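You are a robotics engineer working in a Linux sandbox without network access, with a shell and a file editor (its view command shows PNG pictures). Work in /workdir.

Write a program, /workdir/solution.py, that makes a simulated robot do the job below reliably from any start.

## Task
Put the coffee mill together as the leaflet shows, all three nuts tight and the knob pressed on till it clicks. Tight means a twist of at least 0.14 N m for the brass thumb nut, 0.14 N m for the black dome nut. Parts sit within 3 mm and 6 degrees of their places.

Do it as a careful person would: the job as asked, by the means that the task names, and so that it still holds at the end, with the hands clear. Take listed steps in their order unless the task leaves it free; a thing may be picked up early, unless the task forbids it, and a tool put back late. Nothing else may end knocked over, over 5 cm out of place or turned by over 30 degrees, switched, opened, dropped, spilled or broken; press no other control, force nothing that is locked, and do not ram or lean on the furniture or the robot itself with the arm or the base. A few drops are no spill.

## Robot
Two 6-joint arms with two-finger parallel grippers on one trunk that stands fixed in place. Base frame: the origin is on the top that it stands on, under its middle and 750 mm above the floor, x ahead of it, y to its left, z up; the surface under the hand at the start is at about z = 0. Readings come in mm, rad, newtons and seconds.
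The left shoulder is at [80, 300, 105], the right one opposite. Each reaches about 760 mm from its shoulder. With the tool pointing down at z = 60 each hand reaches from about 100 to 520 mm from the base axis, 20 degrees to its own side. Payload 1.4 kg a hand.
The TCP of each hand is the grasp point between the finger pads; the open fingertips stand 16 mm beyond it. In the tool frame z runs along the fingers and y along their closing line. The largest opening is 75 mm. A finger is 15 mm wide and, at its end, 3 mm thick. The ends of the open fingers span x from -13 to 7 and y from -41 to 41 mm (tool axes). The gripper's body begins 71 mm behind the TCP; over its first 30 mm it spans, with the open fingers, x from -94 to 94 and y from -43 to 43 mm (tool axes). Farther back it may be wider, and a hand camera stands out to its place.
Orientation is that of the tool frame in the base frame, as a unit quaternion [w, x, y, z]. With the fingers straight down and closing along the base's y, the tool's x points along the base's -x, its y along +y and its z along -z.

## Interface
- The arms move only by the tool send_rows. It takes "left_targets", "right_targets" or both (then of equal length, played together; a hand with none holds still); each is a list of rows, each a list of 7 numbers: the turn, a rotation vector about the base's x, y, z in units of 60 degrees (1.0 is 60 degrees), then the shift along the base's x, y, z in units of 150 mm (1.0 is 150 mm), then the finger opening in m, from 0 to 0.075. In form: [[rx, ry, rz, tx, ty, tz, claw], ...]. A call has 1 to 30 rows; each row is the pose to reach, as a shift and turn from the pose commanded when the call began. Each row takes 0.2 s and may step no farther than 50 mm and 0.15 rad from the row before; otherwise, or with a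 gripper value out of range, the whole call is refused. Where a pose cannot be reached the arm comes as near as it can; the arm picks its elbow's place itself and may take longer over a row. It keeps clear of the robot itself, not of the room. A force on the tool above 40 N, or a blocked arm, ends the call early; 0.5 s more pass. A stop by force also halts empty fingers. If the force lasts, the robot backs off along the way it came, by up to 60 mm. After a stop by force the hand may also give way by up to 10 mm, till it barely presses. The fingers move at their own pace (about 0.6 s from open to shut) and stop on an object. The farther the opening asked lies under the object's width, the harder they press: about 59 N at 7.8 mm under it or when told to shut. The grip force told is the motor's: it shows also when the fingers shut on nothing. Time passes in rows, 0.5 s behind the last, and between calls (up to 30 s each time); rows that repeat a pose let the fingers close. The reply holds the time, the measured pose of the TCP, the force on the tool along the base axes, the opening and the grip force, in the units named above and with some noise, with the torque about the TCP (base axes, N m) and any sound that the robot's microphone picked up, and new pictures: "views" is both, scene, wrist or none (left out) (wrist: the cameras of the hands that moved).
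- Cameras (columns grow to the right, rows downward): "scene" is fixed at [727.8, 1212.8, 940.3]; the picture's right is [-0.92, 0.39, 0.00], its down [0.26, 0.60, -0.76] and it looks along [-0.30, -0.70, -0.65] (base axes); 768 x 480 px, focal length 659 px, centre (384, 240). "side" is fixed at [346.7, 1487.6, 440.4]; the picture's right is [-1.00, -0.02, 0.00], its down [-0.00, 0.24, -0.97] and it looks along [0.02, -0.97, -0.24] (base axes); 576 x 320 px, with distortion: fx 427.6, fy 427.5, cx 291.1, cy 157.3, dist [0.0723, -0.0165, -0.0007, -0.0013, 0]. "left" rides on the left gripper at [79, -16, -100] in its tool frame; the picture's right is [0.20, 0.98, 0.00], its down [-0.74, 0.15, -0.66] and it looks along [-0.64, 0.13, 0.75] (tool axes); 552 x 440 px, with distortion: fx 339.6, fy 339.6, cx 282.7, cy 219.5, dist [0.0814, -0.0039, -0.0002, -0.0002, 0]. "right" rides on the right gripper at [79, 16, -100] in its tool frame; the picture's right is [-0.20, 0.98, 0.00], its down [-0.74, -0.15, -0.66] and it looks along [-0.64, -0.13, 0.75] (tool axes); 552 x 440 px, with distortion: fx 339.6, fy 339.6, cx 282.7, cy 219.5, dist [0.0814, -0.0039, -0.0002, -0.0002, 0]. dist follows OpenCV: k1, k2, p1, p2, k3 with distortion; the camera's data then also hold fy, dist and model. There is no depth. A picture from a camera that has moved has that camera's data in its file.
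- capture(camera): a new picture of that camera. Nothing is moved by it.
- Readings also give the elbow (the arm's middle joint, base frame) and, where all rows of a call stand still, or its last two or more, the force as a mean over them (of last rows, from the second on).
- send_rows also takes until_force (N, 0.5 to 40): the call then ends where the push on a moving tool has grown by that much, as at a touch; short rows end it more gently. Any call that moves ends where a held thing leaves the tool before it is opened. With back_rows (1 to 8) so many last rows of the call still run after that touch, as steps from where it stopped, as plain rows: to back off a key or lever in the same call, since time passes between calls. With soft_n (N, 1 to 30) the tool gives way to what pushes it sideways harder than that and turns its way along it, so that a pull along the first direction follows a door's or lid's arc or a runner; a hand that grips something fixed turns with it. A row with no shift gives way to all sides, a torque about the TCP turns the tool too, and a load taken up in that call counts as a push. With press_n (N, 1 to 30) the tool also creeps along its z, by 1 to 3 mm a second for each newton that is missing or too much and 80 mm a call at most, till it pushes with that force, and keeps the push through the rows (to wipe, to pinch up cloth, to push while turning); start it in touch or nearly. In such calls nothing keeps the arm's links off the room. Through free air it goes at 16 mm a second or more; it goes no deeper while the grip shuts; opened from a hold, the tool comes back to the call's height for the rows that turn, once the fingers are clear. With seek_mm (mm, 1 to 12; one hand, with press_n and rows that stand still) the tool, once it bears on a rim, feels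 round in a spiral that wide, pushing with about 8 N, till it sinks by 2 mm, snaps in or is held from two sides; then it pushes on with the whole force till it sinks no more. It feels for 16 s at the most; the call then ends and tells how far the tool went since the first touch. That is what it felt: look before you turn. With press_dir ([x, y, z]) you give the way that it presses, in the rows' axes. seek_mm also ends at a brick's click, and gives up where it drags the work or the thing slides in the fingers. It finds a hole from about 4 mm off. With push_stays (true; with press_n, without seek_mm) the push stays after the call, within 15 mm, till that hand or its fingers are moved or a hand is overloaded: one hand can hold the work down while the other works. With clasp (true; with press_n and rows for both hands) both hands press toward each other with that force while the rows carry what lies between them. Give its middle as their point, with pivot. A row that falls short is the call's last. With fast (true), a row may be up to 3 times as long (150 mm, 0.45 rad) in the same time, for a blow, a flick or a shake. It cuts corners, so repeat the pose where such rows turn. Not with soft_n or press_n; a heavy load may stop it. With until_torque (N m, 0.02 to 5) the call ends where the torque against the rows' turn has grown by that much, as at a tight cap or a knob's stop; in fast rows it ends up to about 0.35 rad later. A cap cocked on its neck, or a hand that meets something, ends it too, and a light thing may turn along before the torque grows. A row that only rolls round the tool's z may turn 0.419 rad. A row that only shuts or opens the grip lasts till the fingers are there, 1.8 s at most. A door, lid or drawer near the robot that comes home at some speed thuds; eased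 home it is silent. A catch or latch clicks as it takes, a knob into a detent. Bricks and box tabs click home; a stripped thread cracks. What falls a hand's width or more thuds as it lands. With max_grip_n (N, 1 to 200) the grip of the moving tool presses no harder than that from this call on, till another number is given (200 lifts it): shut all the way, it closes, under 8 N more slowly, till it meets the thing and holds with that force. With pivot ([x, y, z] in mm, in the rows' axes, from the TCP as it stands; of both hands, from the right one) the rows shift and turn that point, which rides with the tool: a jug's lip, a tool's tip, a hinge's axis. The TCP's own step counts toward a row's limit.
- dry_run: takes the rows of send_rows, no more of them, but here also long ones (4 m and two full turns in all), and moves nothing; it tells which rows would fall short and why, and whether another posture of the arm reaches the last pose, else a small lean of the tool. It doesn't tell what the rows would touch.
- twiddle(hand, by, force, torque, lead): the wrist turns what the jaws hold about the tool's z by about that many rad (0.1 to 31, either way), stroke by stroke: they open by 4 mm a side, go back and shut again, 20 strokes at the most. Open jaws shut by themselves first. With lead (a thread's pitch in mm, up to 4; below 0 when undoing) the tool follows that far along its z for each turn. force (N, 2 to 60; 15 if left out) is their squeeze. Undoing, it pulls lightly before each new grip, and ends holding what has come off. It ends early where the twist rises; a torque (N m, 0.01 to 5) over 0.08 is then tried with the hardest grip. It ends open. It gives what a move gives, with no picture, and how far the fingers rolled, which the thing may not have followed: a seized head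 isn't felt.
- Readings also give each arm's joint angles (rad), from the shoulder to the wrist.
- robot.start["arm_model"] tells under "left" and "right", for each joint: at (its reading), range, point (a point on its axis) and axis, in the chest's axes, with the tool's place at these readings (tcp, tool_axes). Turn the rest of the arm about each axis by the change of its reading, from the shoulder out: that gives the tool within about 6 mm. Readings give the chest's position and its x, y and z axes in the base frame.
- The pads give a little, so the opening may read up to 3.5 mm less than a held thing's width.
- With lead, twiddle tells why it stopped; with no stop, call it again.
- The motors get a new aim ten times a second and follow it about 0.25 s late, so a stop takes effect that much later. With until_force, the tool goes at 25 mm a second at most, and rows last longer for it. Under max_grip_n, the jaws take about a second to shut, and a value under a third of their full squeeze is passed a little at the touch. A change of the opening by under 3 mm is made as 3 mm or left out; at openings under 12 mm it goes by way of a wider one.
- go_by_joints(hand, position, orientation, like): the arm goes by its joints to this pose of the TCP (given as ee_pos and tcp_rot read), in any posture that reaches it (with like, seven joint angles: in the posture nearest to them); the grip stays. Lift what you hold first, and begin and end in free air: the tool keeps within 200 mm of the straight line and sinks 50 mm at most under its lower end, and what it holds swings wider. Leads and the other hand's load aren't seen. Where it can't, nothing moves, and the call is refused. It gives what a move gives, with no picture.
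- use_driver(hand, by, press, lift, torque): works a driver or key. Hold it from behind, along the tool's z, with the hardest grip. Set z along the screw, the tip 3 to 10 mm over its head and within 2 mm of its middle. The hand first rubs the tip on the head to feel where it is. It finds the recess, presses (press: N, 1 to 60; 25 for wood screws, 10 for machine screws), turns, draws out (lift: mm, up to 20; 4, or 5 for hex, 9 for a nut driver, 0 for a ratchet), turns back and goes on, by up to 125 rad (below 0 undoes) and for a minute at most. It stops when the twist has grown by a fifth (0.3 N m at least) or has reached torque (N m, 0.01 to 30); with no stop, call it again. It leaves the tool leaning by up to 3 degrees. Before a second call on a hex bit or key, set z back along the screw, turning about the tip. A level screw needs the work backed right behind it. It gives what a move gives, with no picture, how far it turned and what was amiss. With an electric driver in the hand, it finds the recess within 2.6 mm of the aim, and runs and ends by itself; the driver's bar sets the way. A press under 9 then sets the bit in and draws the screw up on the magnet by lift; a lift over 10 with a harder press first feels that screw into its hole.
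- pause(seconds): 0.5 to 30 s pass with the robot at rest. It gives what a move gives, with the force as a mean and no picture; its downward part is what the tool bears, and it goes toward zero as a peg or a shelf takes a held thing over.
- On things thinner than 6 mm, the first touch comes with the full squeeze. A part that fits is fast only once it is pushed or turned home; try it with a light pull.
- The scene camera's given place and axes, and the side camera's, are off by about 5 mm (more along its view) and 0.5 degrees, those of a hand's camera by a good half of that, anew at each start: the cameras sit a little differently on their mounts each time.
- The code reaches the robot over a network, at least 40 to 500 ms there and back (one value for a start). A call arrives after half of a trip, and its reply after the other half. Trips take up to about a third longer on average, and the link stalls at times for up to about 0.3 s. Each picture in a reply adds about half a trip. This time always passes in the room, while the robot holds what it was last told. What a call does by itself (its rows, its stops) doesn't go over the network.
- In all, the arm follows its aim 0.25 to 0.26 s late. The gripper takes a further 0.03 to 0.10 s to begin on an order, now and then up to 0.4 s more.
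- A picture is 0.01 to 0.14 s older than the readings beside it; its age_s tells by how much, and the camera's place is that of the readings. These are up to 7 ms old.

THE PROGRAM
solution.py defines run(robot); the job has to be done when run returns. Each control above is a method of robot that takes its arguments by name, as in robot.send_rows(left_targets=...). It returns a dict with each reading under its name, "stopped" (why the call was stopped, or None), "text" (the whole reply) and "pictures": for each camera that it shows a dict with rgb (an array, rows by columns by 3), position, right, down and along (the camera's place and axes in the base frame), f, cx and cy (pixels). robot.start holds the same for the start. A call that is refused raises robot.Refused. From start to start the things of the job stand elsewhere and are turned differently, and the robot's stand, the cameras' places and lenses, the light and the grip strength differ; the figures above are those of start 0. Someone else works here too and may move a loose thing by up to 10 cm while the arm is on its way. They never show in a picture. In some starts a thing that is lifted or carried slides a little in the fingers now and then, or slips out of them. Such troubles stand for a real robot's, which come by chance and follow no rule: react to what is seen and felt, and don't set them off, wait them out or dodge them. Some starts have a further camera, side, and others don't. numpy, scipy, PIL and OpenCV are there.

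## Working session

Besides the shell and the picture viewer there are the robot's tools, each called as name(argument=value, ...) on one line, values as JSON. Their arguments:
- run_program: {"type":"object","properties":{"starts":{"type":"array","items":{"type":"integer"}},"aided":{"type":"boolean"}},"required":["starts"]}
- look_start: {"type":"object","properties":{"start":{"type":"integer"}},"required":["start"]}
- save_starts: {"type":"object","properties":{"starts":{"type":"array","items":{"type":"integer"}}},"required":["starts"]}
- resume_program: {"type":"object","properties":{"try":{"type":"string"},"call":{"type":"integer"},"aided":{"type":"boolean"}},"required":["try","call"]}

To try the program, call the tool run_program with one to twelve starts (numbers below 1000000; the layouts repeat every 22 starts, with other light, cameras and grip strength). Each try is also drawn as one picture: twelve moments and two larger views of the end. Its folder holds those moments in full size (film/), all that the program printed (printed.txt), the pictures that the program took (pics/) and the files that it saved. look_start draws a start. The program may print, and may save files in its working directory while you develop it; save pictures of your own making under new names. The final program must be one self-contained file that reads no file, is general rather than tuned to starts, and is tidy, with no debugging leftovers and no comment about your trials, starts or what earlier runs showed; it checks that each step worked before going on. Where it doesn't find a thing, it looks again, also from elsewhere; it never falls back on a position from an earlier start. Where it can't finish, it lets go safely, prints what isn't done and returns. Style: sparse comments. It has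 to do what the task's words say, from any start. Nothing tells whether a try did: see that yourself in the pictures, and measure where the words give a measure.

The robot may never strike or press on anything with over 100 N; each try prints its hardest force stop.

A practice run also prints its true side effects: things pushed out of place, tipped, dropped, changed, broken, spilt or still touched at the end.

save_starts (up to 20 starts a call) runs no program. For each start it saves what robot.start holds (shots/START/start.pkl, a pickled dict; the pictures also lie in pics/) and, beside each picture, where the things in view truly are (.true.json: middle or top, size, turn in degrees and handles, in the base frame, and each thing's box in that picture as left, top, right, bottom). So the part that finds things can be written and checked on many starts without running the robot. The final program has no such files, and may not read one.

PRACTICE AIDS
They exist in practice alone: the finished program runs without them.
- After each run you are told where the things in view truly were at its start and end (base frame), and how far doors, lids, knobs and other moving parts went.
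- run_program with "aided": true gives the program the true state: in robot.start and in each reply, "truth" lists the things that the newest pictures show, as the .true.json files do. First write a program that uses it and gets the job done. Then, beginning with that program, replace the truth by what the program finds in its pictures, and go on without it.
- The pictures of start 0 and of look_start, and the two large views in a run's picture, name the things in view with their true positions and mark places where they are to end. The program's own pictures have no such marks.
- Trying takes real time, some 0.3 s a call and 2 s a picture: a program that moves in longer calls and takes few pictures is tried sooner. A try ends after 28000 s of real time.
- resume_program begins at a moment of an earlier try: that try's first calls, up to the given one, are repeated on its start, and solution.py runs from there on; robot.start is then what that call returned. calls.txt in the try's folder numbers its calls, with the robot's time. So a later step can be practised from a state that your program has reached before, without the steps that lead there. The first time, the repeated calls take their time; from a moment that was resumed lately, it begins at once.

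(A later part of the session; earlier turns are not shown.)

```bash
cd /workdir; head -c 29000 src/75_planning.py
```

```text
# ---------------------------------------------------------------- where parts are held and where they belong

TURNS = np.arange(24) * PI / 12


class Hold:
    """Where an upright part is pinched: fingertips down to `level`, across `width`, first opened by `gap` more.
    With a gap below zero the fingers go into a hollow and spread. A `spare` hold is for carrying only."""

    def __init__(self, level, width, headings=TURNS / DEG, at=(0, 0), gap=20, leans=range(-132, 133, 6), spare=False,
                 frame=np.eye(4)):
        self.level, self.width, self.at, self.spare, self.frame = level, width, at, spare, frame
        self.opening, self.shut = width + gap, 0.0 if gap > 0 else OPEN
        self.tools = [self.tool(heading * DEG, lean * DEG) for heading in headings for lean in leans]

    def tool(self, heading, lean):
        R = hand_turn(heading, lean)
        p = vec(*self.at, 0) - R @ PAD
        p[2] = self.level - min(R[2] @ (x, 0, TIP) for x in (-5.4, 5.9))
        return self.frame @ pose(p, R)


class Seat:
    """Where a part belongs on its parent. Along z of `frame` it is free above `clear`, may catch at the
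    `gates` and comes to rest or is let go at `rest`."""

    def __init__(self, parent, place, gates, clear, play, rest=0.0, lean=46, frame=np.eye(4), spot=(0, 0)):
        self.parent, self.place, self.gates, self.clear, self.play = parent, place, gates, clear, play
        self.rest, self.lean, self.frame, self.spot = rest, lean * DEG, frame, spot
        self.level = frame[2, 2] < 0.5

    def way(self, home):
        poses = [home @ self.frame @ pose((*self.spot, h)) @ inv(self.frame) for h in (self.rest, self.clear + 8)]
        return poses + [lifted(poses[-1], RISE)] * int(self.level)


RISE = 45.0
LYING = pose(R=[(0, 0, -1), (-1, 0, 0), (0, 1, 0)])
ACROSS = [h + d for h in (0, 180) for d in (0, 15, -15, 30, -30)]
HOLDS = {
    "body": [Hold(64, 28, gap=-16, leans=(16, 22, 28))],
    "drawer": [Hold(31, 7.9, (0, 180), (0, -3.95), 12)] + [
        Hold(22, 4.9, (90, 270), (x, 45), spare=True) for x in (-42, 42)],
    "ring": [Hold(14, 41.7, [h + d for h in (0, 180) for d in range(-45, 46, 15)])],
    "spindle": [Hold(50, 9.8)],
    "hopper": [Hold(36.5, 18.8, ACROSS, gap=16)] + [
        Hold(36.5, 3.1, (a - 90, a + 90), 38.5 * rz(a * DEG)[:2, 0], 16, range(30, 61, 6), True)
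        for a in (25, 40, 55, 125, 140, 155, 205, 220, 235, 305, 320, 335)],
    "nut": [Hold(4.5, 21.5, gap=16)],
    "lid": [Hold(7, 29.8)],
    "wheel": [Hold(1.5, 39)],
    "crank": [Hold(1, 23.3, (0, 15, -15, 180, 165, 195), gap=16), Hold(11, 5.9, at=(CRANK, 0), spare=True)] + [
        Hold(1, 14, (0, 180), (x, 0), 16, spare=True) for x in (35, 58)],
    "dome": [Hold(2.5, 21.4)],
    "knob": [Hold(22, 28.6), Hold(-6, 40, (0, 180), (0, 20), 16, range(-42, 49, 6), True, LYING)],
}
PUSHER = Hold(13, 0, (), (0, -31))
SEATS = {
    "drawer": Seat("body", (0, FRONT, SILL), [107.4], 109, 1.5, 38, 31, frame=pose((0, 107.35, 0)) @ FORWARD, spot=(0, 4.5)),
    "ring": Seat("body", (0, 0, POCKET), [14], 14, 1.0, 6),
    "spindle": Seat("body", (0, 0, POCKET), [8], 30, 0.6),
    "hopper": Seat("body", (0, 0, PLATE), [54.5, 41.9, 33.5, 17, 8], 91, 0.8),
    "nut 1": Seat("body", (STUD, STUD, PLATE + EAR), [12.5], 13, 0.8, 6.3),
    "nut 2": Seat("body", (-STUD, -STUD, PLATE + EAR), [12.5], 13, 0.8, 6.3),
    "lid": Seat("spindle", (0, 0, 60), [45, 32.4, 24], 45, 0.6),
    "wheel": Seat("spindle", (0, 0, 74), [31, 18.4, 10], 31, 0.8),
    "crank": Seat("spindle", (0, 0, 84), [21, 8.4], 21, 0.6),
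    "dome": Seat("spindle", (0, 0, 91.4), [13.6], 14, 0.8, 6.7),
    "knob": Seat("crank", (CRANK, 0, 7.4), [15.8], 16, 0.6, 10, 31),
}
STAND = Seat("block", (0, 0, 14), [8], 10, 0.6)
LOOSE = {"spindle": spread(0.3, (0.3, 0.3, 12)), "crank": about((19, 0, 0), spread(0.8, (2, 4, 5)))}
FOOT = (-70, -70), (70, 70)
LANE = (-52, -212), (52, -65)


class Move:
    """An arm, how it holds a thing (G: the tool in the thing's axes) and the pose that the thing is to get."""

    def __init__(self, arm, thing, hold, G, goal):
        self.arm, self.thing, self.hold, self.G, self.goal = arm, thing, hold, G, goal


def filled(P):
    """Points all over the convex figure that the points P span on the table."""
    corners = P[ConvexHull(P[:, :2]).vertices, :2]
    rim = np.vstack([np.linspace(a, b, math.ceil(norm(b - a) / 10), endpoint=False)
                     for a, b in zip(corners, np.roll(corners, -1, 0))])
    rim = rim[np.unique(np.round(rim / 7), axis=0, return_index=True)[1]]
    return np.vstack([rim.mean(0) + (rim[::k] - rim.mean(0)) * s for k, s in ((1, 1), (2, 0.65), (4, 0.3))])


def corners_of(rectangle):
    return np.array([(x, y, 0) for x, _ in rectangle for _, y in rectangle], float)


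def gaps(poses, rectangle, P):
    """For each pose, how far the points P stay outside a rectangle in its axes."""
    Q = (P - poses[:, None, :2, 3]) @ poses[:, :2, :2]
    return np.linalg.norm(np.maximum(np.maximum(rectangle[0] - Q, Q - rectangle[1]), 0), axis=2).min(1)


def longest_run(good):
    """Indices of the longest unbroken stretch of a ring of flags, counting down."""
    n = len(good)
    runs = ([*itertools.takewhile(lambda i: good[i], ((k - j) % n for j in range(n)))] for k in range(n))
    return max(runs, key=len)


class Planner:
    def __init__(self, world):
        self.world, self.site, self.whim, self.tried = world, None, 0.0, []
        self.holds = {kind: [hold for hold in holds for _ in hold.tools] for kind, holds in HOLDS.items()}
        self.tools = {kind: np.array([G for hold in holds for G in hold.tools]) for kind, holds in HOLDS.items()}
        self.spare = {kind: np.array([hold.spare for hold in holds]) for kind, holds in self.holds.items()}
        self.feet = np.vstack([circle(r, 40, *a.base[:2, 3]) for a in world.arms for r in (100, 60)] + [circle(60, 30)])

    def on_table(self, poses, rectangle):
        P = (poses[:, None, :2, :2] @ corners_of(rectangle)[:, :2, None])[..., 0] + poses[:, None, :2, 3]
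        return np.all(self.world.beyond_table(P) < 10, 1)

    def outline(self, thing):
        return filled(apply(thing.T, thing.solid.hull))

    def home(self, name, site=None):
        """Where a part will be, with the body at its site and the crank as the leaflet has it."""
        if name == "body":
            return self.site if site is None else site
        return self.home(SEATS[name].parent, site) @ pose(SEATS[name].place)

    def homes(self, thing):
        seat, turns = SEATS[thing.name], thing.solid.turns or 24
        parent = self.world[seat.parent]
        T = parent.T @ pose(seat.place) if parent.done else self.home(thing.name)
        turns = (4 if parent.done else 24) if thing.name == "crank" else turns
        return [T @ flat(0, 0, 2 * PI * k / turns) for k in range(turns)]

    # ------------------------------------------------------------ carrying a part

    def ease(self, arm, thing, ways, seat=None, grips=slice(None)):
        """The cost of each grip (columns) for taking a thing through each list of poses (rows)."""
        ways, tools = np.asarray(ways), self.tools[thing.kind][grips]
        if len(ways) > 1 and len(ways) * len(tools) > 20000:
            return np.vstack([self.ease(arm, thing, half, seat, grips) for half in np.array_split(ways, 2)])
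        T = ways[:, :, None] @ tools
        lean, spare = np.arccos(np.clip(-T[..., 2, 2], -1, 1)), self.spare[thing.kind][grips]
        camera = T[..., :3, :] @ (87, 0, -107, 1) - arm.base[:3, 3] * (1, 1, 0)
        fine = (lean < seat.lean) & ~spare if seat else lean < 62 * DEG
        fine &= (np.abs(T[..., 2, 1]) < 0.2) & (T[..., 2, :] @ (-94, 0, -62, 1) > 2) & (camera[..., 2] > 21)
        fine &= np.hypot(camera[..., 0], camera[..., 1]) > 85
        cost = np.full(fine.shape, np.inf)
        cost[fine] = arm.strain(arm.backward(T[fine])) + 0.6 * lean[fine] ** 2
        return cost.max(1) + 0.5 * spare

    def passage(self, arm, thing, way, grip, obstacles):
        """Joint values for a grip along a list of poses, if the open hand has room there; else None."""
        G, opening = self.tools[thing.kind][grip], self.holds[thing.kind][grip].opening
        path = [arm.solve(T @ G, 0.03) for T in [way[0], lifted(way[0], 15), *way[1:]]]
        if any(q is None for q in path) or self.world.room(arm, path, opening, None, obstacles, -2, True) < 0.5:
            return None
        if thing.name != "body" and self.world.room(arm, path[:2], opening, None, [(thing.solid, way[0])], -2, True) < -0.5:
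            return None
        return path

    def takes(self, arm, thing, skip=(), most=40):
        """The easiest grips by which an arm can take a thing where it lies: {grip: (cost, joint values)}."""
        way = [thing.T, lifted(thing.T, self.rise(thing))]
        cost, obstacles = self.ease(arm, thing, [way])[0], self.world.obstacles(skip=[thing, *skip])
        cost, found = cost + self.whim * self.world.rng.random(len(cost)), {}
        for grip in np.argsort(cost)[:np.isfinite(cost).sum()]:
            path = self.passage(arm, thing, way, grip, obstacles) if len(found) < most else None
            if path:
                hands = ((q, *balls(arm, q, self.holds[thing.kind][grip].opening)) for q in path)
                cramp = max(24 - min(self_room(arm, q, P[:n], r[:n]) for q, P, r, n in hands), 0) / 6
                found[grip] = cost[grip] + cramp + self.staleness(thing.T @ self.tools[thing.kind][grip]), path
        return found

    def staleness(self, T):
        """A cost for coming near the tool poses that this step has tried already."""
        return 2 * sum(norm(twist(other, T) * (1, 1, 1, 150, 150, 150)) < 75 for other in self.tried)

    def rise(self, thing):
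        """How far a thing has to be lifted to come free."""
        seat = SEATS.get(thing.name)
        if seat and not seat.level and thing.parent is self.world[seat.parent]:
            return max(20.0, seat.clear + 8 - (thing.node.T[2, 3] - seat.place[2]))
        return RISE

    def choose(self, thing, goals, ways, extra, seat=None):
        """The cheapest move that takes a thing through one of the ways."""
        options, obstacles = [], self.world.obstacles(skip=[thing])
        takes = {arm: self.takes(arm, thing, most=150) for arm in self.world.arms}
        for arm, found in takes.items():
            grips = list(found)
            cost = 2 * self.ease(arm, thing, ways, seat, grips) + [found[g][0] for g in grips] + extra[:, None]
            order = np.argsort(cost, None)[:min(1500, np.isfinite(cost).sum())]
            options += [(cost[k, n], arm, k, grips[n]) for k, n in zip(*np.unravel_index(order, cost.shape))]
        barred, best, least = set(), None, np.inf
        for cost, arm, k, grip in sorted(options, key=lambda o: o[0]):
            G, hold = self.tools[thing.kind][grip], self.holds[thing.kind][grip]
            key = arm, *np.round((ways[k][0] @ G)[:3].ravel() * 20)
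            if cost >= least or key in barred or (arm, grip) in barred:
                continue
            path = self.passage(arm, thing, ways[k], grip, obstacles)
            if path and seat:
                cost += max(10 - self.world.room(arm, path[:1], hold.opening, None, obstacles, -50, True), 0) / 4
                cost += self.staleness(ways[k][0] @ G)
            if path and cost < least:
                if not arm.allowed(takes[arm][grip][1][::-1], hold.opening):
                    key = arm, grip
                elif arm.allowed(path[::-1], hold.opening):
                    best, least = Move(arm, thing, hold, G, goals[k]), cost
            barred.add(key)
        return best

    def to_seat(self, thing):
        seat, homes = SEATS[thing.name], self.homes(thing)
        extra = np.zeros(len(homes))
        if thing.name == "crank":
            toward = bearing(self.world.right.base[:3, 3] - homes[0][:3, 3])
            extra += [abs(wrap(yaw_of(T) - toward)) < 50 * DEG for T in homes]
        move = self.choose(thing, homes, np.array([seat.way(T) for T in homes]), extra, seat)
        if move:
            move.goal = inv(self.world[seat.parent].T) @ move.goal
        return move

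    def to_spot(self, thing, shun=None):
        """A move to a free spot of the table from which the thing is easier to fit."""
        world, seat = self.world, SEATS[thing.name]
        taken = [self.outline(t) for t in world.things.values() if t.known and t is not thing and not t.done]
        taken += [self.feet, filled(apply(self.site, corners_of(FOOT)))]
        if not world["drawer"].done and thing.name != "drawer":
            taken.append(filled(apply(self.site, corners_of(LANE) * (0.8, 1, 1))))
        if shun:
            taken += [circle(r, 30, *shun.middle[:2]) for r in (40, 80)]
        attitudes = [np.eye(4)] * (thing.name != "spindle")
        if tilt_of(thing.T) > 150 * DEG:
            attitudes = [thing.solid.resting(0, 0, ry(PI / 2))]
        elif tilt_of(thing.T) > 20 * DEG:
            attitudes.append(shifted(thing.T, thing.middle * (-1, -1, 0)))
        gives = {arm: self.ease(arm, thing, [seat.way(T) for T in self.homes(thing)], seat).min(0)
                 for arm in world.arms}
        goals, extra = [], []
        for attitude in attitudes:
            shape = apply(attitude, thing.solid.hull)[:, :2]
            rectangle = shape.min(0), shape.max(0)
            spots = np.array([flat(x, y, yaw) for x in range(60, 520, 30) for y in range(-210, 720, 30) for yaw in TURNS])
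            spots = spots[self.on_table(spots, rectangle)]
            gap = np.concatenate([gaps(s, rectangle, np.vstack(taken)) for s in np.array_split(spots, 12)])
            cost = (np.maximum(55 - gap, 0) / 30) ** 2 + np.linalg.norm(spots[:, :3, 3] - thing.middle, axis=1) / 1500
            ways = np.stack([spots @ attitude, lifted(spots @ attitude, RISE)], 1)[gap > 12]
            stands = tilt_of(attitude) < 20 * DEG
            promise = np.full(len(ways), np.inf)
            for arm, give in gives.items():
                then = 2 * give
                if not stands and goals:
                    some = np.array(goals[:400])
                    then = np.minimum(then, 3 + self.ease(arm, thing, np.stack([some, lifted(some, RISE)], 1)).min(0))
                grips = np.argsort(then)[:min(150 if stands else 400, np.isfinite(then).sum())]
                if len(grips) and len(ways):
                    promise = np.minimum(promise, (self.ease(arm, thing, ways, grips=grips) + then[grips]).min(1))
            cost = cost[gap > 12] + np.minimum(promise, 15) + 0.3 * world.rng.random(len(ways))
            cost[np.abs(ways[:, 0] - thing.T)[:, :3].reshape(-1, 12) @ np.tile((20, 20, 20, 1), 3) < 60] += 15
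            best = np.argsort(cost)[:1200]
            goals, extra = goals + list(ways[best, 0]), extra + list(cost[best])
        if not goals:
            return None
        ways = np.stack([goals, lifted(goals, RISE)], 1)
        return self.choose(thing, goals, ways, np.array(extra))

    def loose(self):
        return [t for t in self.world.things.values() if t.known and t.name in SEATS and not t.parent]

    def can_take(self, thing, skip):
        return any(arm.allowed(path[::-1], self.holds[thing.kind][grip].opening) for arm in self.world.arms
                   for grip, (_, path) in self.takes(arm, thing, skip, 12).items())

    def to_clear(self, thing, possible):
        """A move that takes away a neighbour without which something is possible."""
        near = [t for t in self.loose() if t is not thing and norm(t.middle - thing.middle) < 320]
        near.sort(key=lambda t: norm(t.middle - thing.middle))
        skips = [[t] for t in near] + [near[:n] for n in range(2, len(near) + 1)]
        for skip in skips if not possible(thing, ()) and possible(thing, near) else ():
            for other in skip if possible(thing, skip) else ():
                move = self.to_spot(other, thing)
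                if move:
                    return move
        return None

    # ------------------------------------------------------------ pushing a part

    def remoteness(self, point):
        return min(norm((point - arm.base[:3, 3])[:2]) for arm in self.world.arms)

    def slides(self, thing, skip):
        """Ways to push a thing over or to a better place, best first: direction, distance, the pusher's height."""
        world, outline, options = self.world, self.outline(thing), []
        if thing.name in ("hopper", "ring") and abs(thing.T[2, 2]) < 0.5:
            options.append((-1, -unit(thing.T[:3, 2] * (1, 1, 0)), 0.8 * thing.top, 0.72 * thing.top))
        others = [t for t in world.things.values() if t.known and not t.parent and t not in (thing, *skip)]
        taken = np.vstack([self.feet, *map(self.outline, others)])
        for way, far in itertools.product([rz(turn)[:, 0] for turn in TURNS], (45, 75, 110)):
            gap, end = [cdist(outline + way[:2] * d, taken).min() for d in np.linspace(0, far, 6)], shifted(thing.T, way * far)
            if min(gap[1:]) > min(gap[0] - 2, 12) and world.beyond_table(outline + way[:2] * far).max() < 10:
                cost = min(6, *(self.ease(arm, thing, [[end, lifted(end, RISE)]]).min() for arm in world.arms))
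                cost += (max(70 - gap[-1], 0) / 30) ** 2 + max(self.remoteness(thing.middle + way * far) - 500, 0) / 30
                options.append((cost + self.whim * world.rng.random(), way, far, 0.0))
        return [option[1:] for option in sorted(options, key=lambda o: o[0])]

    def pushers(self, thing, way, height):
        """Arms, openings and tool poses that put a fingertip, or the end of a held part, behind a thing."""
        world, sides = self.world, ConvexHull(self.outline(thing)).equations
        size = np.min(-(sides[:, :2] @ thing.middle[:2] + sides[:, 2]) / np.maximum(sides[:, :2] @ -way[:2], 1e-6))
        for arm, lean, bank, wide in itertools.product(world.arms, range(-18, 76, 3), (0, 90, -90), (False, True)):
            width, load = arm.width if arm.held else OPEN * wide, world.carried(arm)
            if wide and (load or not bank or lean < 40):
                continue
            R = hand_turn(bearing(thing.middle - arm.base[:3, 3]), lean * DEG, bank * DEG)
            P = apply(load[1], load[0].skin) if load else np.vstack([(SKIN + (0, width / 2, 0)) * (1, s, 1) for s in (1, -1)])
            P = P @ R.T
            for margin in (24, 16, 8):
                T = pose(thing.middle - way * (size + margin) - P[P[:, 2] < P[:, 2].min() + 2].mean(0), R)
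                T[2, 3] = height + 3 * bool(load) - P[:, 2].min()
                q = arm.solve(T, 0.01)
                if q is not None:
                    gap = world.room(arm, [q], width, load, [(thing.solid, thing.T)], -20, True)
                    yield abs(lean) - 0.5 * margin + 2 * max(5 - gap, 0) + width / 20, arm, width, T, size + margin

    def nudging(self, thing, skip=()):
        """An arm, its opening, a tool pose behind a thing and the push that makes it easier to take; or None."""
        world = self.world
        for way, far, height in self.slides(thing, skip)[:40]:
            for _, arm, width, T, lap in sorted(self.pushers(thing, way, height), key=lambda o: o[0])[:60]:
                poses = [lifted(T, RISE)] + [shifted(T, way * d) for d in np.linspace(0, lap + far, 6)]
                path, load = [arm.solve(P, 0.01) for P in poses], world.carried(arm)
                if all(q is not None for q in path) and world.room(arm, path, width, load, [], -2, True) > 0:
                    room = world.room(arm, path, width, load, world.obstacles(arm, [thing, *skip]), -20, True)
                    if room > max(5 - 4 * self.whim, -2) and arm.allowed(path, width):
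                        return arm, width, T, way * (lap + far)
        return None

    def pushing(self, drawer, only=None):
        """An arm and its tool poses (above, before the knob, with the drawer shut) to push the drawer in."""
        world, options = self.world, []
        home, obstacles = world["body"].T @ pose(SEATS["drawer"].place), world.obstacles(skip=[drawer])
        before = home @ pose((0, min(0, (inv(home) @ drawer.T)[1, 3]) - 12, 0))
        for arm, heading, lean in itertools.product([only] if only else world.arms, (0, PI), range(-24, 37, 6)):
            G = turned(PUSHER.tool(heading, lean * DEG), vec(10 * DEG, 0, 0), vec(0, -31, 13))
            poses = [lifted(before @ G, RISE), before @ G, home @ G]
            path = [arm.solve(T, 0.05) for T in poses]
            if all(q is not None for q in path) and world.room(arm, path, 0, None, obstacles, alone=True) > 2:
                options.append((max(arm.strain(q) for q in path) + (lean * DEG) ** 2, arm, poses))
        if not options:
            raise Stuck("the drawer cannot be pushed in")
        return min(options, key=lambda o: o[0])[1:]

    # ------------------------------------------------------------ turning a nut

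    def mill(self, site, names=("body", "drawer", "spindle", "hopper")):
        """What stands in the way of the hands once the mill is built up at a site."""
        world = self.world
        return ([(world[n].solid, self.home(n, site)) for n in names] +
                [(world[n].solid, world[n].T) for n in ("easel", "block") if world[n].known])

    def circles(self, arm, thing, axis, obstacles):
        """For some leans: the grip, and joint values at every turn about a nut where the open hand has room."""
        hold = HOLDS[thing.kind][0]
        for lean in (8, 16, 24, 32, 40):
            G, ring = lifted(hold.tool(0, lean * DEG), 2.5 * (thing.kind == "dome")), []
            for turn in np.arange(48) * PI / 24:
                q, above = (arm.solve(axis @ flat(0, 0, turn, height) @ G, 0.05) for height in (0, 8))
                free = q is not None and above is not None
                free = free and self.world.room(arm, [q], hold.width + 12, None, obstacles, alone=True) > 2
                ring.append(q if free else None)
            yield G, ring

    def posts(self, arm, axis, obstacles, crank):
        """Tool poses (outside, inside the crank's circle) in which shut fingers bar the crank's way."""
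        toward = bearing(arm.base[:3, 3] - axis[:3, 3])
        for side, lean in itertools.product(np.arange(-60, 61, 15) * DEG, (50 * DEG, 65 * DEG, 80 * DEG)):
            out, R = rz(toward + side)[:, 0], hand_turn(toward + side + PI, lean)
            poses = [pose(axis[:3, 3] + out * r - 24 * UP - R @ (5.9, 0, TIP), R) for r in (115, 70)]
            path = [arm.solve(T, 0.05) for T in poses]
            if crank is not None and abs(wrap(toward + side - crank)) < 25 * DEG or any(q is None for q in path):
                continue
            if self.world.room(arm, path, 0, None, obstacles, alone=True) > 8:
                yield poses, outer_balls(arm, path[1], 0), float(arm.strain(path[1]))

    def turning(self, thing, site, obstacles, crank=None):
        """How to turn a nut: (worth, arm, grip, stroke as (from, to), the other hand's post), or None."""
        axis, options = self.home(thing.name, site), []
        for arm in self.world.arms:
            if options and max(o[0] for o in options) > 90 * DEG:
                break
            posts, extra = [(None, None, 0)], []
            if thing.name == "dome":
                posts = list(self.posts(self.world.other(arm), axis, obstacles, crank))
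                extra = [(self.world.solids["sweep"], self.home("crank", site))]
            for G, ring in self.circles(arm, thing, axis, obstacles + extra) if posts else ():
                hands = [q is not None and outer_balls(arm, q, 35) for q in ring]
                for post, shape, strain in posts:
                    run = longest_run([h is not False and (post is None or apart(h, shape) > 16) for h in hands])
                    span = (len(run) - 1) * PI / 24
                    if span > 45 * DEG:
                        worth = min(span, 170 * DEG) + 0.8 * (-G[2, 2] - 1) - 0.2 * strain
                        options.append((worth, arm, G, (run[0] * PI / 24, run[0] * PI / 24 - span), post))
        return max(options, key=lambda o: o[0], default=None)

    # ------------------------------------------------------------ the body's site

    def level_way(self, arm, body, G, goal, obstacles):
        """Joint values that lift the body, carry it upright to a pose and hold it above that."""
        def polar(T):
            d = T[:3, 3] - arm.base[:3, 3]
            return vec(bearing(d), math.hypot(d[0], d[1]), wrap(yaw_of(T @ G @ pose(R=DOWN)) - bearing(d)))

        start, end, load = polar(body.T), polar(goal), (body, inv(G))
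        n = 2 + int(np.abs((end - start) * (300, 1, 100)).max() / 15)
        best, most = None, 8.0
        for bulge, rise in itertools.product((0, 50, -50, 100, 160), (60, 75, 45, 90, 32)):
            stations = start + np.outer(np.linspace(0, 1, n), end - start)
            stations[:, 1] += bulge * np.sin(np.linspace(0, PI, n))
            poses = (flat(*(arm.base[:2, 3] + far * rz(swing)[:2, 0]), swing + turn - yaw_of(G @ pose(R=DOWN)), rise)
                     for swing, far, turn in stations)
            path = list(itertools.takewhile(lambda q: q is not None, (arm.solve(T @ G, 0.03) for T in poses)))
            room = self.world.room(arm, path, 15, load, obstacles, alone=True) if len(path) == n else 0
            if room > 14:
                return path
            if room > most:
                best, most = path, room
        return best

    def to_site(self, site, skip=()):
        """A move of the body to a site, with its way; or None."""
        body = self.world["body"]
        obstacles = self.world.obstacles(skip=[body, *skip])
        for arm in self.world.arms:
            for grip in self.takes(arm, body, skip):
                G = self.tools["body"][grip]
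                if self.passage(arm, body, [site, lifted(site, RISE)], grip, obstacles):
                    move = Move(arm, body, HOLDS["body"][0], G, site)
                    move.path = self.level_way(arm, body, G, site, obstacles)
                    if move.path:
                        return move
        return None

    def in_the_way(self, sites, moved):
        """For each loose part, at which of the sites it would have to be cleared away, and how near it is."""
        for thing in self.loose():
            foot, lane = (gaps(sites, rectangle, self.outline(thing)) for rectangle in (FOOT, LANE))
            yield thing, moved & (foot < 22) | (lane < 10) & (thing.name != "drawer"), foot

    def workable(self, site):
        """Whether the steps that need most room can be done at a site."""
        world, obstacles = self.world, self.mill(site, ["body"])
        drawer, seat = world["drawer"], SEATS["drawer"]
        way = seat.way(self.home("drawer", site))
        if not any(self.passage(arm, drawer, way, grip, obstacles) for arm in world.arms
                   for grip in np.flatnonzero(np.isfinite(self.ease(arm, drawer, [way], seat)[0]))):
            return False
        plans = (self.turning(world[name], site, self.mill(site)) for name in ("dome", "nut 1", "nut 2"))
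        return all(plan and plan[0] > 65 * DEG for plan in plans)

    def choose_site(self):
        """Choose where the mill is built: both arms reach it there and the drawer has room to go in."""
        world, body, left = self.world, self.world["body"], self.world.left
        sites = np.array([flat(*body.T[:2, 3], yaw_of(body.T))] + [
            flat(*(left.base[:2, 3] + far * rz(swing * DEG)[:2, 0]), yaw)
            for far in range(240, 390, 20) for swing in range(-78, 19, 4) for yaw in TURNS])
        moved = np.arange(len(sites)) > 0
        cost = moved * 3 + np.linalg.norm(sites[:, :3, 3] - body.T[:3, 3], axis=1) / 400
        cost += (np.maximum(np.linalg.norm(sites[:, :3, 3] - world.right.base[:3, 3], axis=1) - 600, 0) / 90) ** 2
        cost += (np.maximum(275 - np.linalg.norm(sites[:, :2, 3] - left.base[:2, 3], axis=1), 0) / 35) ** 2
        fixed = np.vstack([self.feet] + [self.outline(world[n]) for n in ("easel", "block") if world[n].known])
        cost[(gaps(sites, LANE, fixed) < 10) | moved & ((gaps(sites, FOOT, fixed) < 22) | ~self.on_table(sites, FOOT))] = np.inf
        for thing, blocks, gap in self.in_the_way(sites, moved):
            cost += np.where(blocks, 2 + (thing.solid.radius > 60), np.maximum(45 - gap, 0) / 45)
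        sites, moved, cost = (a[np.isfinite(cost)] for a in (sites, moved, cost))
        for name, weight in (("drawer", 0.7), ("hopper", 0.3), ("knob", 0.7)):
            seat, thing = SEATS[name], world[name]
            ways = sites[:, None] @ np.array(seat.way(self.home(name, np.eye(4))))
            relays = [1.5 * np.isinf(self.ease(arm, thing, [[thing.T]])) * (name == "drawer") for arm in world.arms]
            cost += np.min([weight * self.ease(arm, thing, ways, seat) + relay + (arm is not left)
                         
```

```bash
cd /workdir; tail -c +29001 src/75_planning.py; cat src/80_handling.py
```

```text
   for arm, relay in zip(world.arms, relays)], (0, 2))
        lifts = [self.ease(arm, body, np.stack([sites, lifted(sites, RISE)], 1)) +
                 self.ease(arm, body, [[body.T, lifted(body.T, 32)]]) for arm in world.arms]
        cost += np.where(moved, 0.3 * np.min(lifts, (0, 2)), 0)
        for _ in range(40):
            k = np.argmin(cost)
            if not np.isfinite(cost[k]):
                break
            blockers = [thing for thing, blocks, _ in self.in_the_way(sites[[k]], moved[[k]]) if blocks[0]]
            alike = (np.linalg.norm(sites[:, :3, 3] - sites[k, :3, 3], axis=1) < 30) & (sites[:, :3, 0] @ sites[k, :3, 0] > 0.9)
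            if (not moved[k] or self.to_site(sites[k], blockers)) and self.workable(sites[k]):
                self.site = sites[k]
                return bool(moved[k])
            cost[alike] += 1.5
            cost[k] = np.inf
        raise Stuck("there is no room to build the mill")


# ---------------------------------------------------------------- fitting a held part

SPOTS = np.array([(x, y) for x in np.arange(-4, 4.1, 0.25) for y in np.arange(-4, 4.1, 0.25)])


class Fitting:
    """A held part on its way to its seat. Heights and offsets count from the seat, in its frame."""

    def __init__(self, world, move, seat=None):
        self.world, self.arm, self.thing, self.goal = world, move.arm, move.thing, move.goal
        self.seat = seat or SEATS[self.thing.name]
        self.parent, self.depth = world[self.seat.parent], 9.0 if self.seat.level else 4.5
        self.spot, self.turn, self.doubt, self.drift = vec(*self.seat.spot), 0.0, 1.0, np.zeros(2)
        self.swings, self.misses = self.parent.name == "crank", []

    def offset(self):
        return twist(self.parent.T @ self.goal @ self.seat.frame, self.thing.T @ self.seat.frame)

    def tool_at(self, height, spot=None, turn=0.0):
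        place = flat(*(self.spot if spot is None else spot), self.turn + turn, height)
        return self.parent.T @ self.goal @ self.seat.frame @ place @ inv(self.thing.node.T @ self.seat.frame)

    def joints(self, height, spot=None, rise=0.0, turn=0.0):
        q = self.arm.nearest(lifted(self.tool_at(height, spot, turn), rise), 10 if height > self.seat.clear else 5)
        if q is None:
            raise Stuck(f"the {self.thing.name} cannot be brought to its place")
        return q

    def look(self, keenly=False, across=False, touch=None):
        """Refine where the part and its seat are, also by the height of a touch. Gives whether each showed."""
        world, before, seen = self.world, self.offset()[:2], None
        if self.swings:
            world.belief.loosen(self.parent.node, spread(0, (0, 0, 2)))
        if across:
            point = apply(self.thing.T @ self.seat.frame, -2 * UP)
            seen = True, world.watch_across(self.arm, self.parent, point)
        else:
            seen = world.watch(self.arm, self.parent, keenly or self.swings)
        if touch is not None and -0.7 * self.depth < self.offset()[2] - touch < 3:
            U = (self.parent.tool() @ (self.goal @ self.seat.frame)).inverse() @ self.thing.tool() @ self.seat.frame
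            world.belief.tell(U, pose(U.T[:3, 3] * (1, 1, 0) + touch * UP, U.T[:3, :3]), (FREE, FREE, 0.5), FREE)
        self.misses = [spot + self.offset()[:2] - before for spot in self.misses]
        return seen

    def sink(self, height):
        """Aim the part at a height. Gives the height that it comes to."""
        now = self.offset()[2]
        self.arm.follow([self.joints(h) for h in np.linspace(now, height, 2 + int(abs(now - height) / 5))[1:]], 6)
        return self.offset()[2]

    def peck(self, gate):
        """Try the likeliest spots on a rim in turn till the part sinks."""
        centre, play = vec(*self.seat.spot), self.seat.play
        spots = SPOTS * (1, 0.3 if self.seat.level else 1) + centre
        prior, near = (1 + np.sum(SPOTS ** 2, 1) / (4 * self.doubt ** 2)) ** -3, cdist(spots, spots) < play + 0.3
        for n in range(7):
            if self.swings and n:
                self.look()
            self.misses.append(self.offset()[:2])
            chance = prior * np.prod(1 - 0.8 * np.exp(-(cdist(spots, self.misses) / play) ** 4), 1)
            spot = spots[np.argmax(near @ chance)]
            path = [self.joints(gate + h * self.depth, spot - self.drift) for h in (0.55, 0.55, -0.2, -1)]
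            self.arm.follow([self.joints(gate + 0.55 * self.depth, self.offset()[:2])] + path)
            offset = self.offset()
            self.drift += 0.4 * (offset[:2] - spot)
            if offset[2] < gate - 0.4 * self.depth:
                self.spot = offset[:2]
                return True
        return False

    def rub(self, gate):
        """Slide and twirl a part that is already caught on the spindle to and fro, under a light push."""
        arm, point = self.arm, self.thing.node.T[:3, 3]
        twirl = (11 if self.thing.name == "crank" else 3) * DEG
        for way in self.world.rng.uniform(0, PI) + vec(0, 1.9, 0.9, 2.6, 1.4):
            spot, rows = self.offset()[:2], []
            for push, turn in zip((1, 1, 0, -0.4, -0.7, -1, -1, 0, 0.4, 0.7, 1, 0), (1, 1, 0, -1, -1, 0) * 2):
                q = self.joints(gate - 0.3, spot, turn=turn * twirl)
                rows.append(q + arm.yielded(q, 3 * push * rz(way)[:, 0] - 2 * UP, point))
            arm.play(rows)
            if self.offset()[2] < gate - 1.6:
                self.spot = self.offset()[:2] / 2
                return True
        return False

    def pass_gate(self, gate):
        arm, above, self.misses = self.arm, gate + 0.7 * self.depth, []
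        caught = self.seat.parent == "spindle" and gate < self.seat.gates[0]
        if self.offset()[2] > above + 2:
            arm.line(self.tool_at(above), 10)
            self.look()
        square = caught and self.thing.name == "crank"
        for n, self.turn in enumerate(vec(*(0, 25, -25, 0, 45) if square else (0, 0, 1, -1, 0)) * DEG + self.turn):
            if self.offset()[2] > gate + 1:
                arm.settle(self.tool_at(min(above, self.offset()[2])), 0.6,
                           (self.thing.node.T @ self.seat.frame)[:3, 3], counts=(1, 1, 1 if self.seat.level else 0.2))
            if self.sink(gate - self.depth) < gate - 0.45 * self.depth:
                return True
            self.look(touch=gate)
            if self.offset()[2] < gate - 0.7 * self.depth:
                return True
            if caught and self.rub(gate) or not square and self.peck(gate):
                return True
            self.doubt *= 1.2
            arm.follow([self.joints(above, self.offset()[:2])])
            self.look(across=n % 2 == 0 and n < 4 and not caught)
        return False

    def lower(self, wary=False):
        """Bring the part in as far as it goes by itself; if wary, after a look from the side."""
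        seat, arm = self.seat, self.arm
        self.world.travel(arm, self.joints(seat.clear + 8, rise=RISE * seat.level))
        seen = self.look(keenly=True)
        if (wary or not all(seen)) and not self.look(across=True)[1] and not seen[1]:
            self.world.confirm(arm, self.parent)
        if seat.level:
            arm.line(self.tool_at(seat.clear + 10))
            self.look()
        if not all(map(self.pass_gate, seat.gates)):
            return False
        if seat.level:
            self.sink(seat.rest)
            arm.line(self.tool_at(seat.rest, (0, -1)), 6)
            return self.offset()[2] < seat.rest + 12
        sunk = any(self.sink(seat.rest - k * self.depth) < seat.rest + 2 for k in (0.9, 2))
        if self.swings:
            self.look()
        return sunk and norm(self.offset()[:2]) < 5.5

    def withdraw(self):
        self.sink(self.seat.clear + 8)

    def press(self):
        """Push straight down, harder step by step, till the part clicks home."""
        arm, point, trim = self.arm, self.thing.node.T[:3, 3], np.zeros(6)
        self.spot = self.offset()[:2]
        for force in range(4, 37, 4):
            if self.snapped():
                break
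            if self.offset()[2] < -6:
                self.withdraw()
                self.parent.lose(self.parent.middle)
                raise Stuck(f"the {self.thing.name} has missed its seat")
            q = self.joints(self.offset()[2])
            trim += 0.6 * (q - arm.q)
            arm.play([q + trim + arm.yielded(q, -force * UP, point)], 10)
        arm.play([arm.q], 12)

    def snapped(self):
        return "snap" in self.arm.heard or "click" in self.arm.heard


# ---------------------------------------------------------------- turning a nut

TWIST = 0.2
PITCH = 1.0


class Turning:
    """Strokes of a hand about a nut's axis. Turns count anticlockwise; a tightening stroke goes from hi to lo."""

    def __init__(self, world, thing, arm, G, stroke, post):
        self.world, self.thing, self.arm, self.G, (self.hi, self.lo), self.post = world, thing, arm, G, stroke, post
        self.seat, self.width = SEATS[thing.name], HOLDS[thing.kind][0].width
        self.opening, self.at, self.height = self.width + 12, self.hi, 0.0
        self.place = np.add(self.seat.place, UP * POCKET * (thing.name == "dome"))

    def tool_at(self, turn, height=0.0):
        return self.world["body"].T @ pose(self.place + (max(self.height - 2, 0) + height) * UP, rz(turn)) @ self.G

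    def arc(self, start, end, height=0.0, pace=0.25):
        turns = np.linspace(start, end, 1 + math.ceil(abs(end - start) / pace))[1:]
        path = [self.arm.nearest(self.tool_at(turn, height), 3) for turn in turns]
        if any(q is None for q in path):
            raise Stuck(f"the {self.thing.name} cannot be turned")
        return path

    def enter(self):
        arm, world = self.arm, self.world
        world.open(arm, self.opening)
        for within, height, self.at in itertools.product((0, 12), (34, 26), np.linspace(self.hi, self.lo, 6)):
            T = self.tool_at(self.at, height)
            q = arm.nearest(T, within) if within else arm.solve(T)
            if q is not None and world.room(arm, [q], self.opening) > 2:
                break
        world.travel(arm, q)
        if not world.watch(arm, self.thing, True)[1]:
            world.confirm(arm, self.thing)
        self.height = np.clip(self.thing.node.T[2, 3] - self.seat.place[2], 0, self.seat.rest)
        arm.line(self.tool_at(self.at), within=12)
        world.watch(arm, self.thing)

    def grip(self, turn, force):
        """Go to a turn with open fingers and shut them on the nut; higher up if they catch what is under it."""
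        arm = self.arm
        for _ in range(3):
            back = [arm.aim] + (self.arc(self.at, turn) or [arm.nearest(self.tool_at(turn), 20)])
            if not arm.send(back + back[-1:] * 2, [self.opening] * (len(back) + 1) + [0], fast=True, max_grip_n=force):
                raise Stuck(f"the {arm.name} hand is held up")
            self.at = turn
            if arm.width < self.width - 4:
                break
            if arm.width < self.width + 0.55:
                return
            self.height = max(self.height, 2) + 2
        self.thing.lose(self.thing.middle)
        raise Stuck(f"the fingers have lost the {self.thing.name}")

    def stroke(self, start, end, force, pace=0.25, torque=None):
        """Turn the nut from start to end with this grip. False if the twist stopped the hand."""
        arm, middle = self.arm, (start + end) / 2
        self.grip(start, force)
        turn = self.arc(start, end, -1.0, pace)[:30]
        whole = arm.send(turn, fast=pace > 0.14, **({"until_torque": torque} if torque else {}))
        self.at = middle + rotvec(arm.T[:3, :3] @ self.tool_at(middle)[:3, :3].T)[2]
        self.height -= PITCH * (start - self.at) / (2 * PI)
        return whole or arm.width < self.width - 4

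    def tighten(self):
        """Run the nut down in a light grip, then turn it slowly in a firm one till the twist keeps stopping it."""
        strokes, stops = math.ceil(8 * 2 * PI / (self.hi - self.lo)), 0
        for _ in range(strokes):
            if not self.stroke(self.hi, self.lo, 15, torque=0.1):
                break
        for _ in range(strokes + 8):
            stops = 0 if self.stroke(self.hi, self.lo, 200, 0.12, TWIST) else stops + 1
            if stops > 2 and self.hi - self.at < 70 * DEG:
                return True
        return False

    def turn_by(self, angle):
        for part in np.diff(np.linspace(0, angle, 1 + math.ceil(abs(angle) / (self.hi - self.lo)))):
            start = min(max(self.at, self.lo - min(part, 0)), self.hi - max(part, 0))
            self.stroke(start, start + part, 27)
        self.arm.jaws(self.opening)

    def leave(self):
        self.arm.jaws(self.opening)
        self.world.rise(self.arm, 32)
```

```bash
cd /workdir; cat src/90_job.py
```

```text
# ---------------------------------------------------------------- the job

WEIGHT = 13.0
DROOP = turned(np.eye(4), vec(0, 12.5 * DEG, 0), vec(19.5, 0, 0))


class Job:
    def __init__(self, robot):
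        self.world = World(robot)
        self.planner, self.finder, self.undo = Planner(self.world), Finder(self.world), {}
        self.troubles, self.surveyed, self.pointings = 0, False, 0

    # ------------------------------------------------------------ taking and putting down

    def grasp(self, move):
        """Shut the fingers on a thing as planned. False if it isn't where it was thought to be."""
        world, arm, thing, hold, G = self.world, move.arm, move.thing, move.hold, move.G
        was, rise = thing.T, self.planner.rise(thing)
        self.planner.tried.append(was @ G)
        world.open(arm, hold.opening + 4 * (hold.shut == 0))
        world.travel(arm, arm.nearest(lifted(was @ G, rise), 10))
        if not world.check(arm, thing) or norm(thing.middle - apply(was, thing.solid.middle)) > 15:
            return False
        path, others = [arm.nearest(lifted(thing.T @ G, h), 2) for h in (15, 0)], world.obstacles(skip=[thing])
        if any(q is None for q in path) or world.room(arm, path, hold.opening, None, others, -2) < -2:
            return False
        arm.opening = hold.opening
        arm.line(lifted(thing.T @ G, min(rise, 22)))
        if not world.look(arm, thing)[thing]:
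            world.rise(arm, rise)
            thing.lose(thing.middle)
            return False
        arm.line(lifted(thing.T @ G, 1), 6)
        world.look(arm, thing)
        arm.settle(thing.T @ G, 0.8)
        arm.jaws(hold.shut)
        if abs(arm.width + 1.5 * (1 if hold.shut == 0 else -1) - hold.width) < 4:
            return True
        self.planner.whim += 0.5
        arm.jaws(hold.opening)
        world.rise(arm, rise)
        return False

    def take(self, move):
        world, arm, thing, rise = self.world, move.arm, move.thing, self.planner.rise(move.thing)
        if not self.grasp(move):
            return False
        origin = self.undo[thing].goal if thing.on(world["body"]) and thing in self.undo else thing.T
        self.undo[thing] = Move(arm, thing, move.hold, move.G, thing.T if thing.name == "body" else origin)
        world.attach(arm, thing, apply(move.G, PAD))
        start, arm.load, arm.heard = arm.T, WEIGHT * (thing.name == "body"), ""
        if not arm.line(lifted(start, rise), 8, 15):
            raise Stuck(f"the {thing.name} is held fast")
        world.watch(arm)
        return True

    def put(self, move):
        """Set the held thing down on the table at the move's goal."""
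        world, arm, thing = self.world, move.arm, move.thing

        def tool(height):
            return lifted(move.goal @ inv(thing.node.T), height)

        if thing.name != "body":
            world.travel(arm, arm.nearest(tool(RISE), 15))
        world.look(arm, *world.near(move.goal[:3, 3]))
        arm.line(tool(8), 10, 15)
        for depth in (3, 8):
            arm.line(tool(-depth), 5, 10)
            if thing.T[2, 3] - move.goal[2, 3] > 1.5 - depth:
                break
        self.let_go(arm, move.hold.opening, None)
        world.rise(arm, RISE)
        world.check(arm, thing)

    def let_go(self, arm, opening, parent):
        thing, arm.held, arm.load = arm.held, None, 0.0
        arm.follow([arm.q], 8)
        if parent:
            thing.hang(parent, spread(1.0, 2.0))
        else:
            thing.lay(thing.T, 2)
        arm.jaws(opening)

    def shift(self, move):
        if self.take(move):
            self.put(move)

    def fetch(self, thing):
        """Get a part into a hand that can fit it; it may have to be brought nearer, turned or freed first."""
        for _ in range(10):
            self.finder.find_lost()
            move = self.planner.to_seat(thing)
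            if move and self.take(move):
                return move
            if not move:
                self.rearrange(thing)
        raise Stuck(f"the {thing.name} could not be taken")

    def rearrange(self, thing):
        planner = self.planner
        move = planner.to_spot(thing) or planner.to_clear(thing, planner.can_take)
        if move or not self.nudge(thing):
            move = move or planner.to_clear(thing, planner.nudging)
            if not move:
                raise Stuck(f"the {thing.name} is out of reach")
            self.shift(move)

    def nudge(self, thing):
        """Push or draw a thing over the table. False if there is no way to."""
        world, was, plan = self.world, thing.middle, self.planner.nudging(thing)
        if not plan:
            return False
        arm, width, T, push = plan
        if not arm.held:
            world.open(arm, width)
        world.travel(arm, arm.nearest(lifted(T, RISE), 10))
        if world.check(arm, thing) and norm(thing.middle - was) < 15:
            T = shifted(T, (thing.middle - was) * (1, 1, 0))
            arm.line(lifted(T, RISE), within=12)
            arm.load = -1.5
            arm.line(T, 8, 12)
            arm.line(shifted(T, push), 7, 12)
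            arm.load = 0.0
            world.rise(arm, RISE + 10)
            thing.lose(thing.middle + push / 2)
        return True

    def draw_in(self):
        """Use the spindle, while it is in the hand, as a hook for what lies beyond the fingers' reach."""
        planner = self.planner
        for _ in range(6):
            far = [t for t in planner.loose() if planner.remoteness(t.middle) > 690]
            far = [t for t in far if planner.remoteness(t.middle) > 735 or not planner.can_take(t, planner.loose())]
            if not any(map(self.nudge, far)):
                return
            self.finder.find_lost()

    # ------------------------------------------------------------ the steps

    def place_body(self, body):
        planner = self.planner
        if any(t.parent is body for t in self.world.things.values()):
            planner.site, body.done = body.T, True
            return
        moved = np.array([planner.choose_site()])
        for _ in range(10):
            self.finder.find_lost()
            blockers = [thing for thing, blocks, _ in planner.in_the_way(planner.site[None], moved) if blocks[0]]
            if blockers:
                self.rearrange(blockers[0])
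                continue
            if moved[0]:
                move = planner.to_site(planner.site)
                if not move:
                    break
                if not self.take(move):
                    continue
                move.arm.follow(move.path, 16)
                self.put(move)
                if not body.known or norm(twist(planner.site, body.T) * (1, 1, 1, 150, 150, 150)) > 30:
                    break
            planner.site, body.done = body.T, True
            return
        raise Stuck("the body could not be set in a good place")

    def insert(self, thing):
        """Fetch a part and bring it into its seat; it is still held."""
        move = self.fetch(thing)
        if thing.name == "spindle":
            self.draw_in()
        for wary in (thing.name == "knob", True):
            fitting = Fitting(self.world, move)
            if fitting.lower(wary) or thing.name == "knob" and fitting.snapped():
                return move, fitting
            fitting.withdraw()
        self.planner.tried.append(fitting.tool_at(fitting.seat.rest))
        if thing.name == "drawer":
            self.surveyed = self.world["body"].done = False
        raise Stuck(f"the {thing.name} does not go in")

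    def release(self, move, fitting, height):
        """Let go of a part, which then comes to rest at this height in its seat."""
        thing, seat = move.thing, fitting.seat
        place = move.goal @ seat.frame @ flat(0, 0, fitting.turn, height) @ inv(seat.frame)
        if thing.name == "crank":
            place = place @ DROOP
        self.let_go(move.arm, move.hold.opening, fitting.parent)
        thing.put(place, spread((0.6, 0.6, 0.4), (0.5, 0.5, 2)), fitting.parent, LOOSE.get(thing.name, spread(1.0, 2.0)))
        self.world.rise(move.arm, 28)
        self.world.watch(move.arm, fitting.parent)

    def seated(self, arm, thing):
        """Whether the camera shows a part in its seat; a crank that isn't screwed down yet droops."""
        if not self.world.check(arm, thing):
            return False
        seat, T, droops = SEATS[thing.name], thing.node.T, thing.name == "crank"
        miss = seat.frame[:3, :3].T @ (T[:3, 3] - seat.place)
        return abs(miss[2] - 3.3 * droops) < 2.4 and norm(miss[:2]) < 2.8 and tilt_of(T) < (16 if droops else 4) * DEG

    def fit(self, thing):
        if thing.parent is self.world[SEATS[thing.name].parent]:
            arm = self.finder.approach(thing.middle, unit(thing.middle * (1, 1, 0)) - 1.5 * UP, 170, [thing])
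            thing.done = bool(arm) and self.seated(arm, thing)
        if not thing.done:
            move, fitting = self.insert(thing)
            self.release(move, fitting, 0.0)
            thing.done = self.seated(move.arm, thing)

    def fit_drawer(self, drawer):
        world, seat = self.world, SEATS["drawer"]
        if drawer.parent is None:
            move, fitting = self.insert(drawer)
            self.release(move, fitting, fitting.offset()[2])
        for beyond in (12, 30, 55):
            if not drawer.known:
                return
            arm, poses = self.planner.pushing(drawer)
            world.open(arm, 0)
            world.travel(arm, arm.nearest(poses[0]))
            if not world.check(arm, drawer):
                return
            arm, poses = self.planner.pushing(drawer, arm)
            arm.line(poses[1])
            arm.line(poses[2], 8)
            arm.play([arm.q + arm.yielded(arm.q, world["body"].T[:3, 1] * beyond / 3, (0, 0, 8))], 8)
            gap = (arm.T[:3, 3] - poses[2][:3, 3]) @ -world["body"].T[:3, 1]
            drawer.put(pose(np.add(seat.place, (0, -max(gap, 0), 0))), spread((1, 3, 0.3), 1), world["body"], spread(2, 2))
            arm.line(shifted(poses[2], world["body"].T[:3, 1] * -(max(gap, 0) + 10)), 10)
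            world.rise(arm, RISE)
            world.watch(arm, world["body"])
            if self.seated(arm, drawer):
                drawer.done = True
                return

    def take_on(self, nut):
        """Bring open fingers down round a nut, ready to turn it."""
        world, dome = self.world, nut.name == "dome"
        obstacles = world.obstacles(skip=[nut, world["crank"]] if dome else [nut])
        crank = yaw_of(world["crank"].T) if dome and not nut.fast else None
        plan = self.planner.turning(nut, world["body"].T, obstacles, crank)
        if not plan:
            raise Stuck(f"there is no room to turn the {nut.name}")
        turning = Turning(world, nut, *plan[1:])
        turning.enter()
        return turning

    def fit_nut(self, nut):
        """Screw a nut on. The spindle would spin with the dome nut, so the other hand bars the crank's way."""
        world, seat, crank = self.world, SEATS[nut.name], self.world["crank"]
        if nut.parent is None:
            move, fitting = self.insert(nut)
            self.release(move, fitting, seat.rest)
        turning = self.take_on(nut)
        helper = world.other(turning.arm)
        if turning.post:
            world.open(helper, 0)
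            world.travel(helper, helper.nearest(turning.post[0]), False)
            world.watch(helper, world["hopper"])
            helper.line(turning.post[1])
            crank.lose(crank.middle)
        tight = turning.tighten()
        nut.put(pose(seat.place), spread((0.4, 0.4, 0.3), 0.5), nut.parent, spread((1, 1, 4), 2))
        turning.leave()
        if turning.post:
            helper.line(turning.post[0], 8, 20)
            world.park(helper)
        nut.fast = nut.done = self.seated(turning.arm, nut) and tight

    def swing_crank(self):
        """Turn the crank by its nut to where the leaflet has it."""
        world, crank = self.world, self.world["crank"]
        for _ in range(3):
            if abs(self.crank_error()) < 6 * DEG:
                return
            turning = self.take_on(world["dome"])
            turn = self.crank_error()
            try:
                turning.turn_by(turn)
            finally:
                crank.lose(crank.middle)
            turning.leave()
            self.finder.find_lost()

    def fit_knob(self, knob):
        if knob.parent is None:
            self.swing_crank()
            move, fitting = self.insert(knob)
        else:
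            move = self.grip([knob.T])
            move.goal, move.arm.heard = flat(*SEATS["knob"].place[:2], yaw_of(knob.node.T), SEATS["knob"].place[2]), ""
            self.world.attach(move.arm, knob, apply(move.G, PAD))
            fitting = Fitting(self.world, move)
        try:
            fitting.press()
        finally:
            knob.fast |= fitting.snapped()
            if move.arm.holds and (knob.fast or fitting.offset()[2] < fitting.seat.clear):
                self.release(move, fitting, 0.0 if knob.fast else fitting.offset()[2])
        knob.done = self.seated(move.arm, knob) and knob.fast

    def grip(self, way):
        """Shut the fingers on the knob where it is, in a grip that can follow these poses."""
        ways = np.array([[way[-1], lifted(way[-1], 28)]])
        move = self.planner.choose(self.world["knob"], way[-1:], ways, np.zeros(1), SEATS["knob"])
        if not move or not self.grasp(move):
            raise Stuck("the knob could not be gripped")
        return move

    def crank_error(self):
        return wrap(yaw_of(self.world["body"].T) - yaw_of(self.world["crank"].T))

    def point_crank(self):
        """Lead the crank round by its knob, toward where the leaflet has it."""
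        world, knob = self.world, self.world["knob"]
        turn, axis = np.clip(self.crank_error(), -30 * DEG, 30 * DEG), world["spindle"].T[:3, 3]
        way = [shifted(knob.T, apply(turned(np.eye(4), UP * a, axis), knob.middle) - knob.middle)
               for a in np.linspace(0, turn, 4)[1:]]
        move = self.grip(way)
        arm, G = move.arm, inv(knob.T) @ move.arm.T
        for T in way:
            arm.line(T @ G, 6)
        arm.settle(way[-1] @ G, 1.0, counts=(1, 1, 0))
        arm.jaws(move.hold.opening)
        world.spin(bearing(apply(arm.T @ inv(G), knob.solid.middle) - axis))
        world.rise(arm, 28)
        world.check(arm, world["crank"])

    # ------------------------------------------------------------ the whole

    def put_back(self, move):
        if move.thing.name == "spindle" and tilt_of(move.goal) < 20 * DEG:
            move = Move(move.arm, move.thing, move.hold, move.G, inv(self.world["block"].T) @ move.goal)
            fitting = Fitting(self.world, move, STAND)
            fitting.lower()
            self.release(move, fitting, 0.0)
        else:
            self.put(move)

    def recover(self):
        """Empty the hands and take them out of the way."""
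        world = self.world
        for arm in sorted(world.arms, key=lambda a: a.T[2, 3]):
            thing, arm.load = arm.held, WEIGHT * (arm.held is world["body"])
            if thing and not arm.holds:
                arm.held, arm.load = None, 0.0
                thing.lose(thing.middle)
            elif thing:
                world.rise(arm, 30)
                self.put_back(self.undo[thing])
            elif arm.width > 5 and arm.squeeze > 5:
                arm.jaws(arm.width + 12)
            if norm((arm.q - arm.rest) * LEVER) > 30:
                world.rise(arm, RISE)
        for arm in world.arms:
            world.park(arm)

    def advance(self):
        """Do the first step that is still open. False if there is none."""
        world = self.world
        self.finder.find_lost()
        thing = next((world[name] for name in ("body", *SEATS) if not world[name].done), None)
        if thing:
            steps = {"body": self.place_body, "drawer": self.fit_drawer, "nut": self.fit_nut, "dome": self.fit_nut,
                     "knob": self.fit_knob}
            steps.get(thing.kind, self.fit)(thing)
            if not thing.done:
                raise Stuck(f"the {thing.name} is not in its place")
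        elif abs(self.crank_error()) > (1.5 + self.pointings / 2) * DEG and self.pointings < 8:
            self.pointings += 1
            self.point_crank()
        else:
            return False
        return True

    def attempt(self, action):
        """Whether an action went through."""
        try:
            action()
            return True
        except (Stuck, self.world.robot.Refused) as trouble:
            print(trouble)
            return False

    def work(self):
        if any(arm.held for arm in self.world.arms):
            self.recover()
        if not self.surveyed:
            self.finder.survey()
            self.surveyed = True
        while self.advance():
            self.troubles, self.planner.whim, self.planner.tried = 0, 0.0, []

    def run(self):
        for arm in self.world.arms:
            self.attempt(lambda: self.world.wake(arm))
        for _ in range(30):
            if self.attempt(self.work) or self.troubles > 6:
                break
            self.troubles += 1
            self.planner.whim += 0.5
            self.attempt(self.recover)
        for _ in range(3):
            if self.attempt(self.recover):
                break
        missing = [name for name in SEATS if not (self.world[name].done and self.world[name].known)]
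        print("Not in place: " + ", ".join(missing) if missing else "The mill is put together.")


def run(robot):
    Job(robot).run()
```

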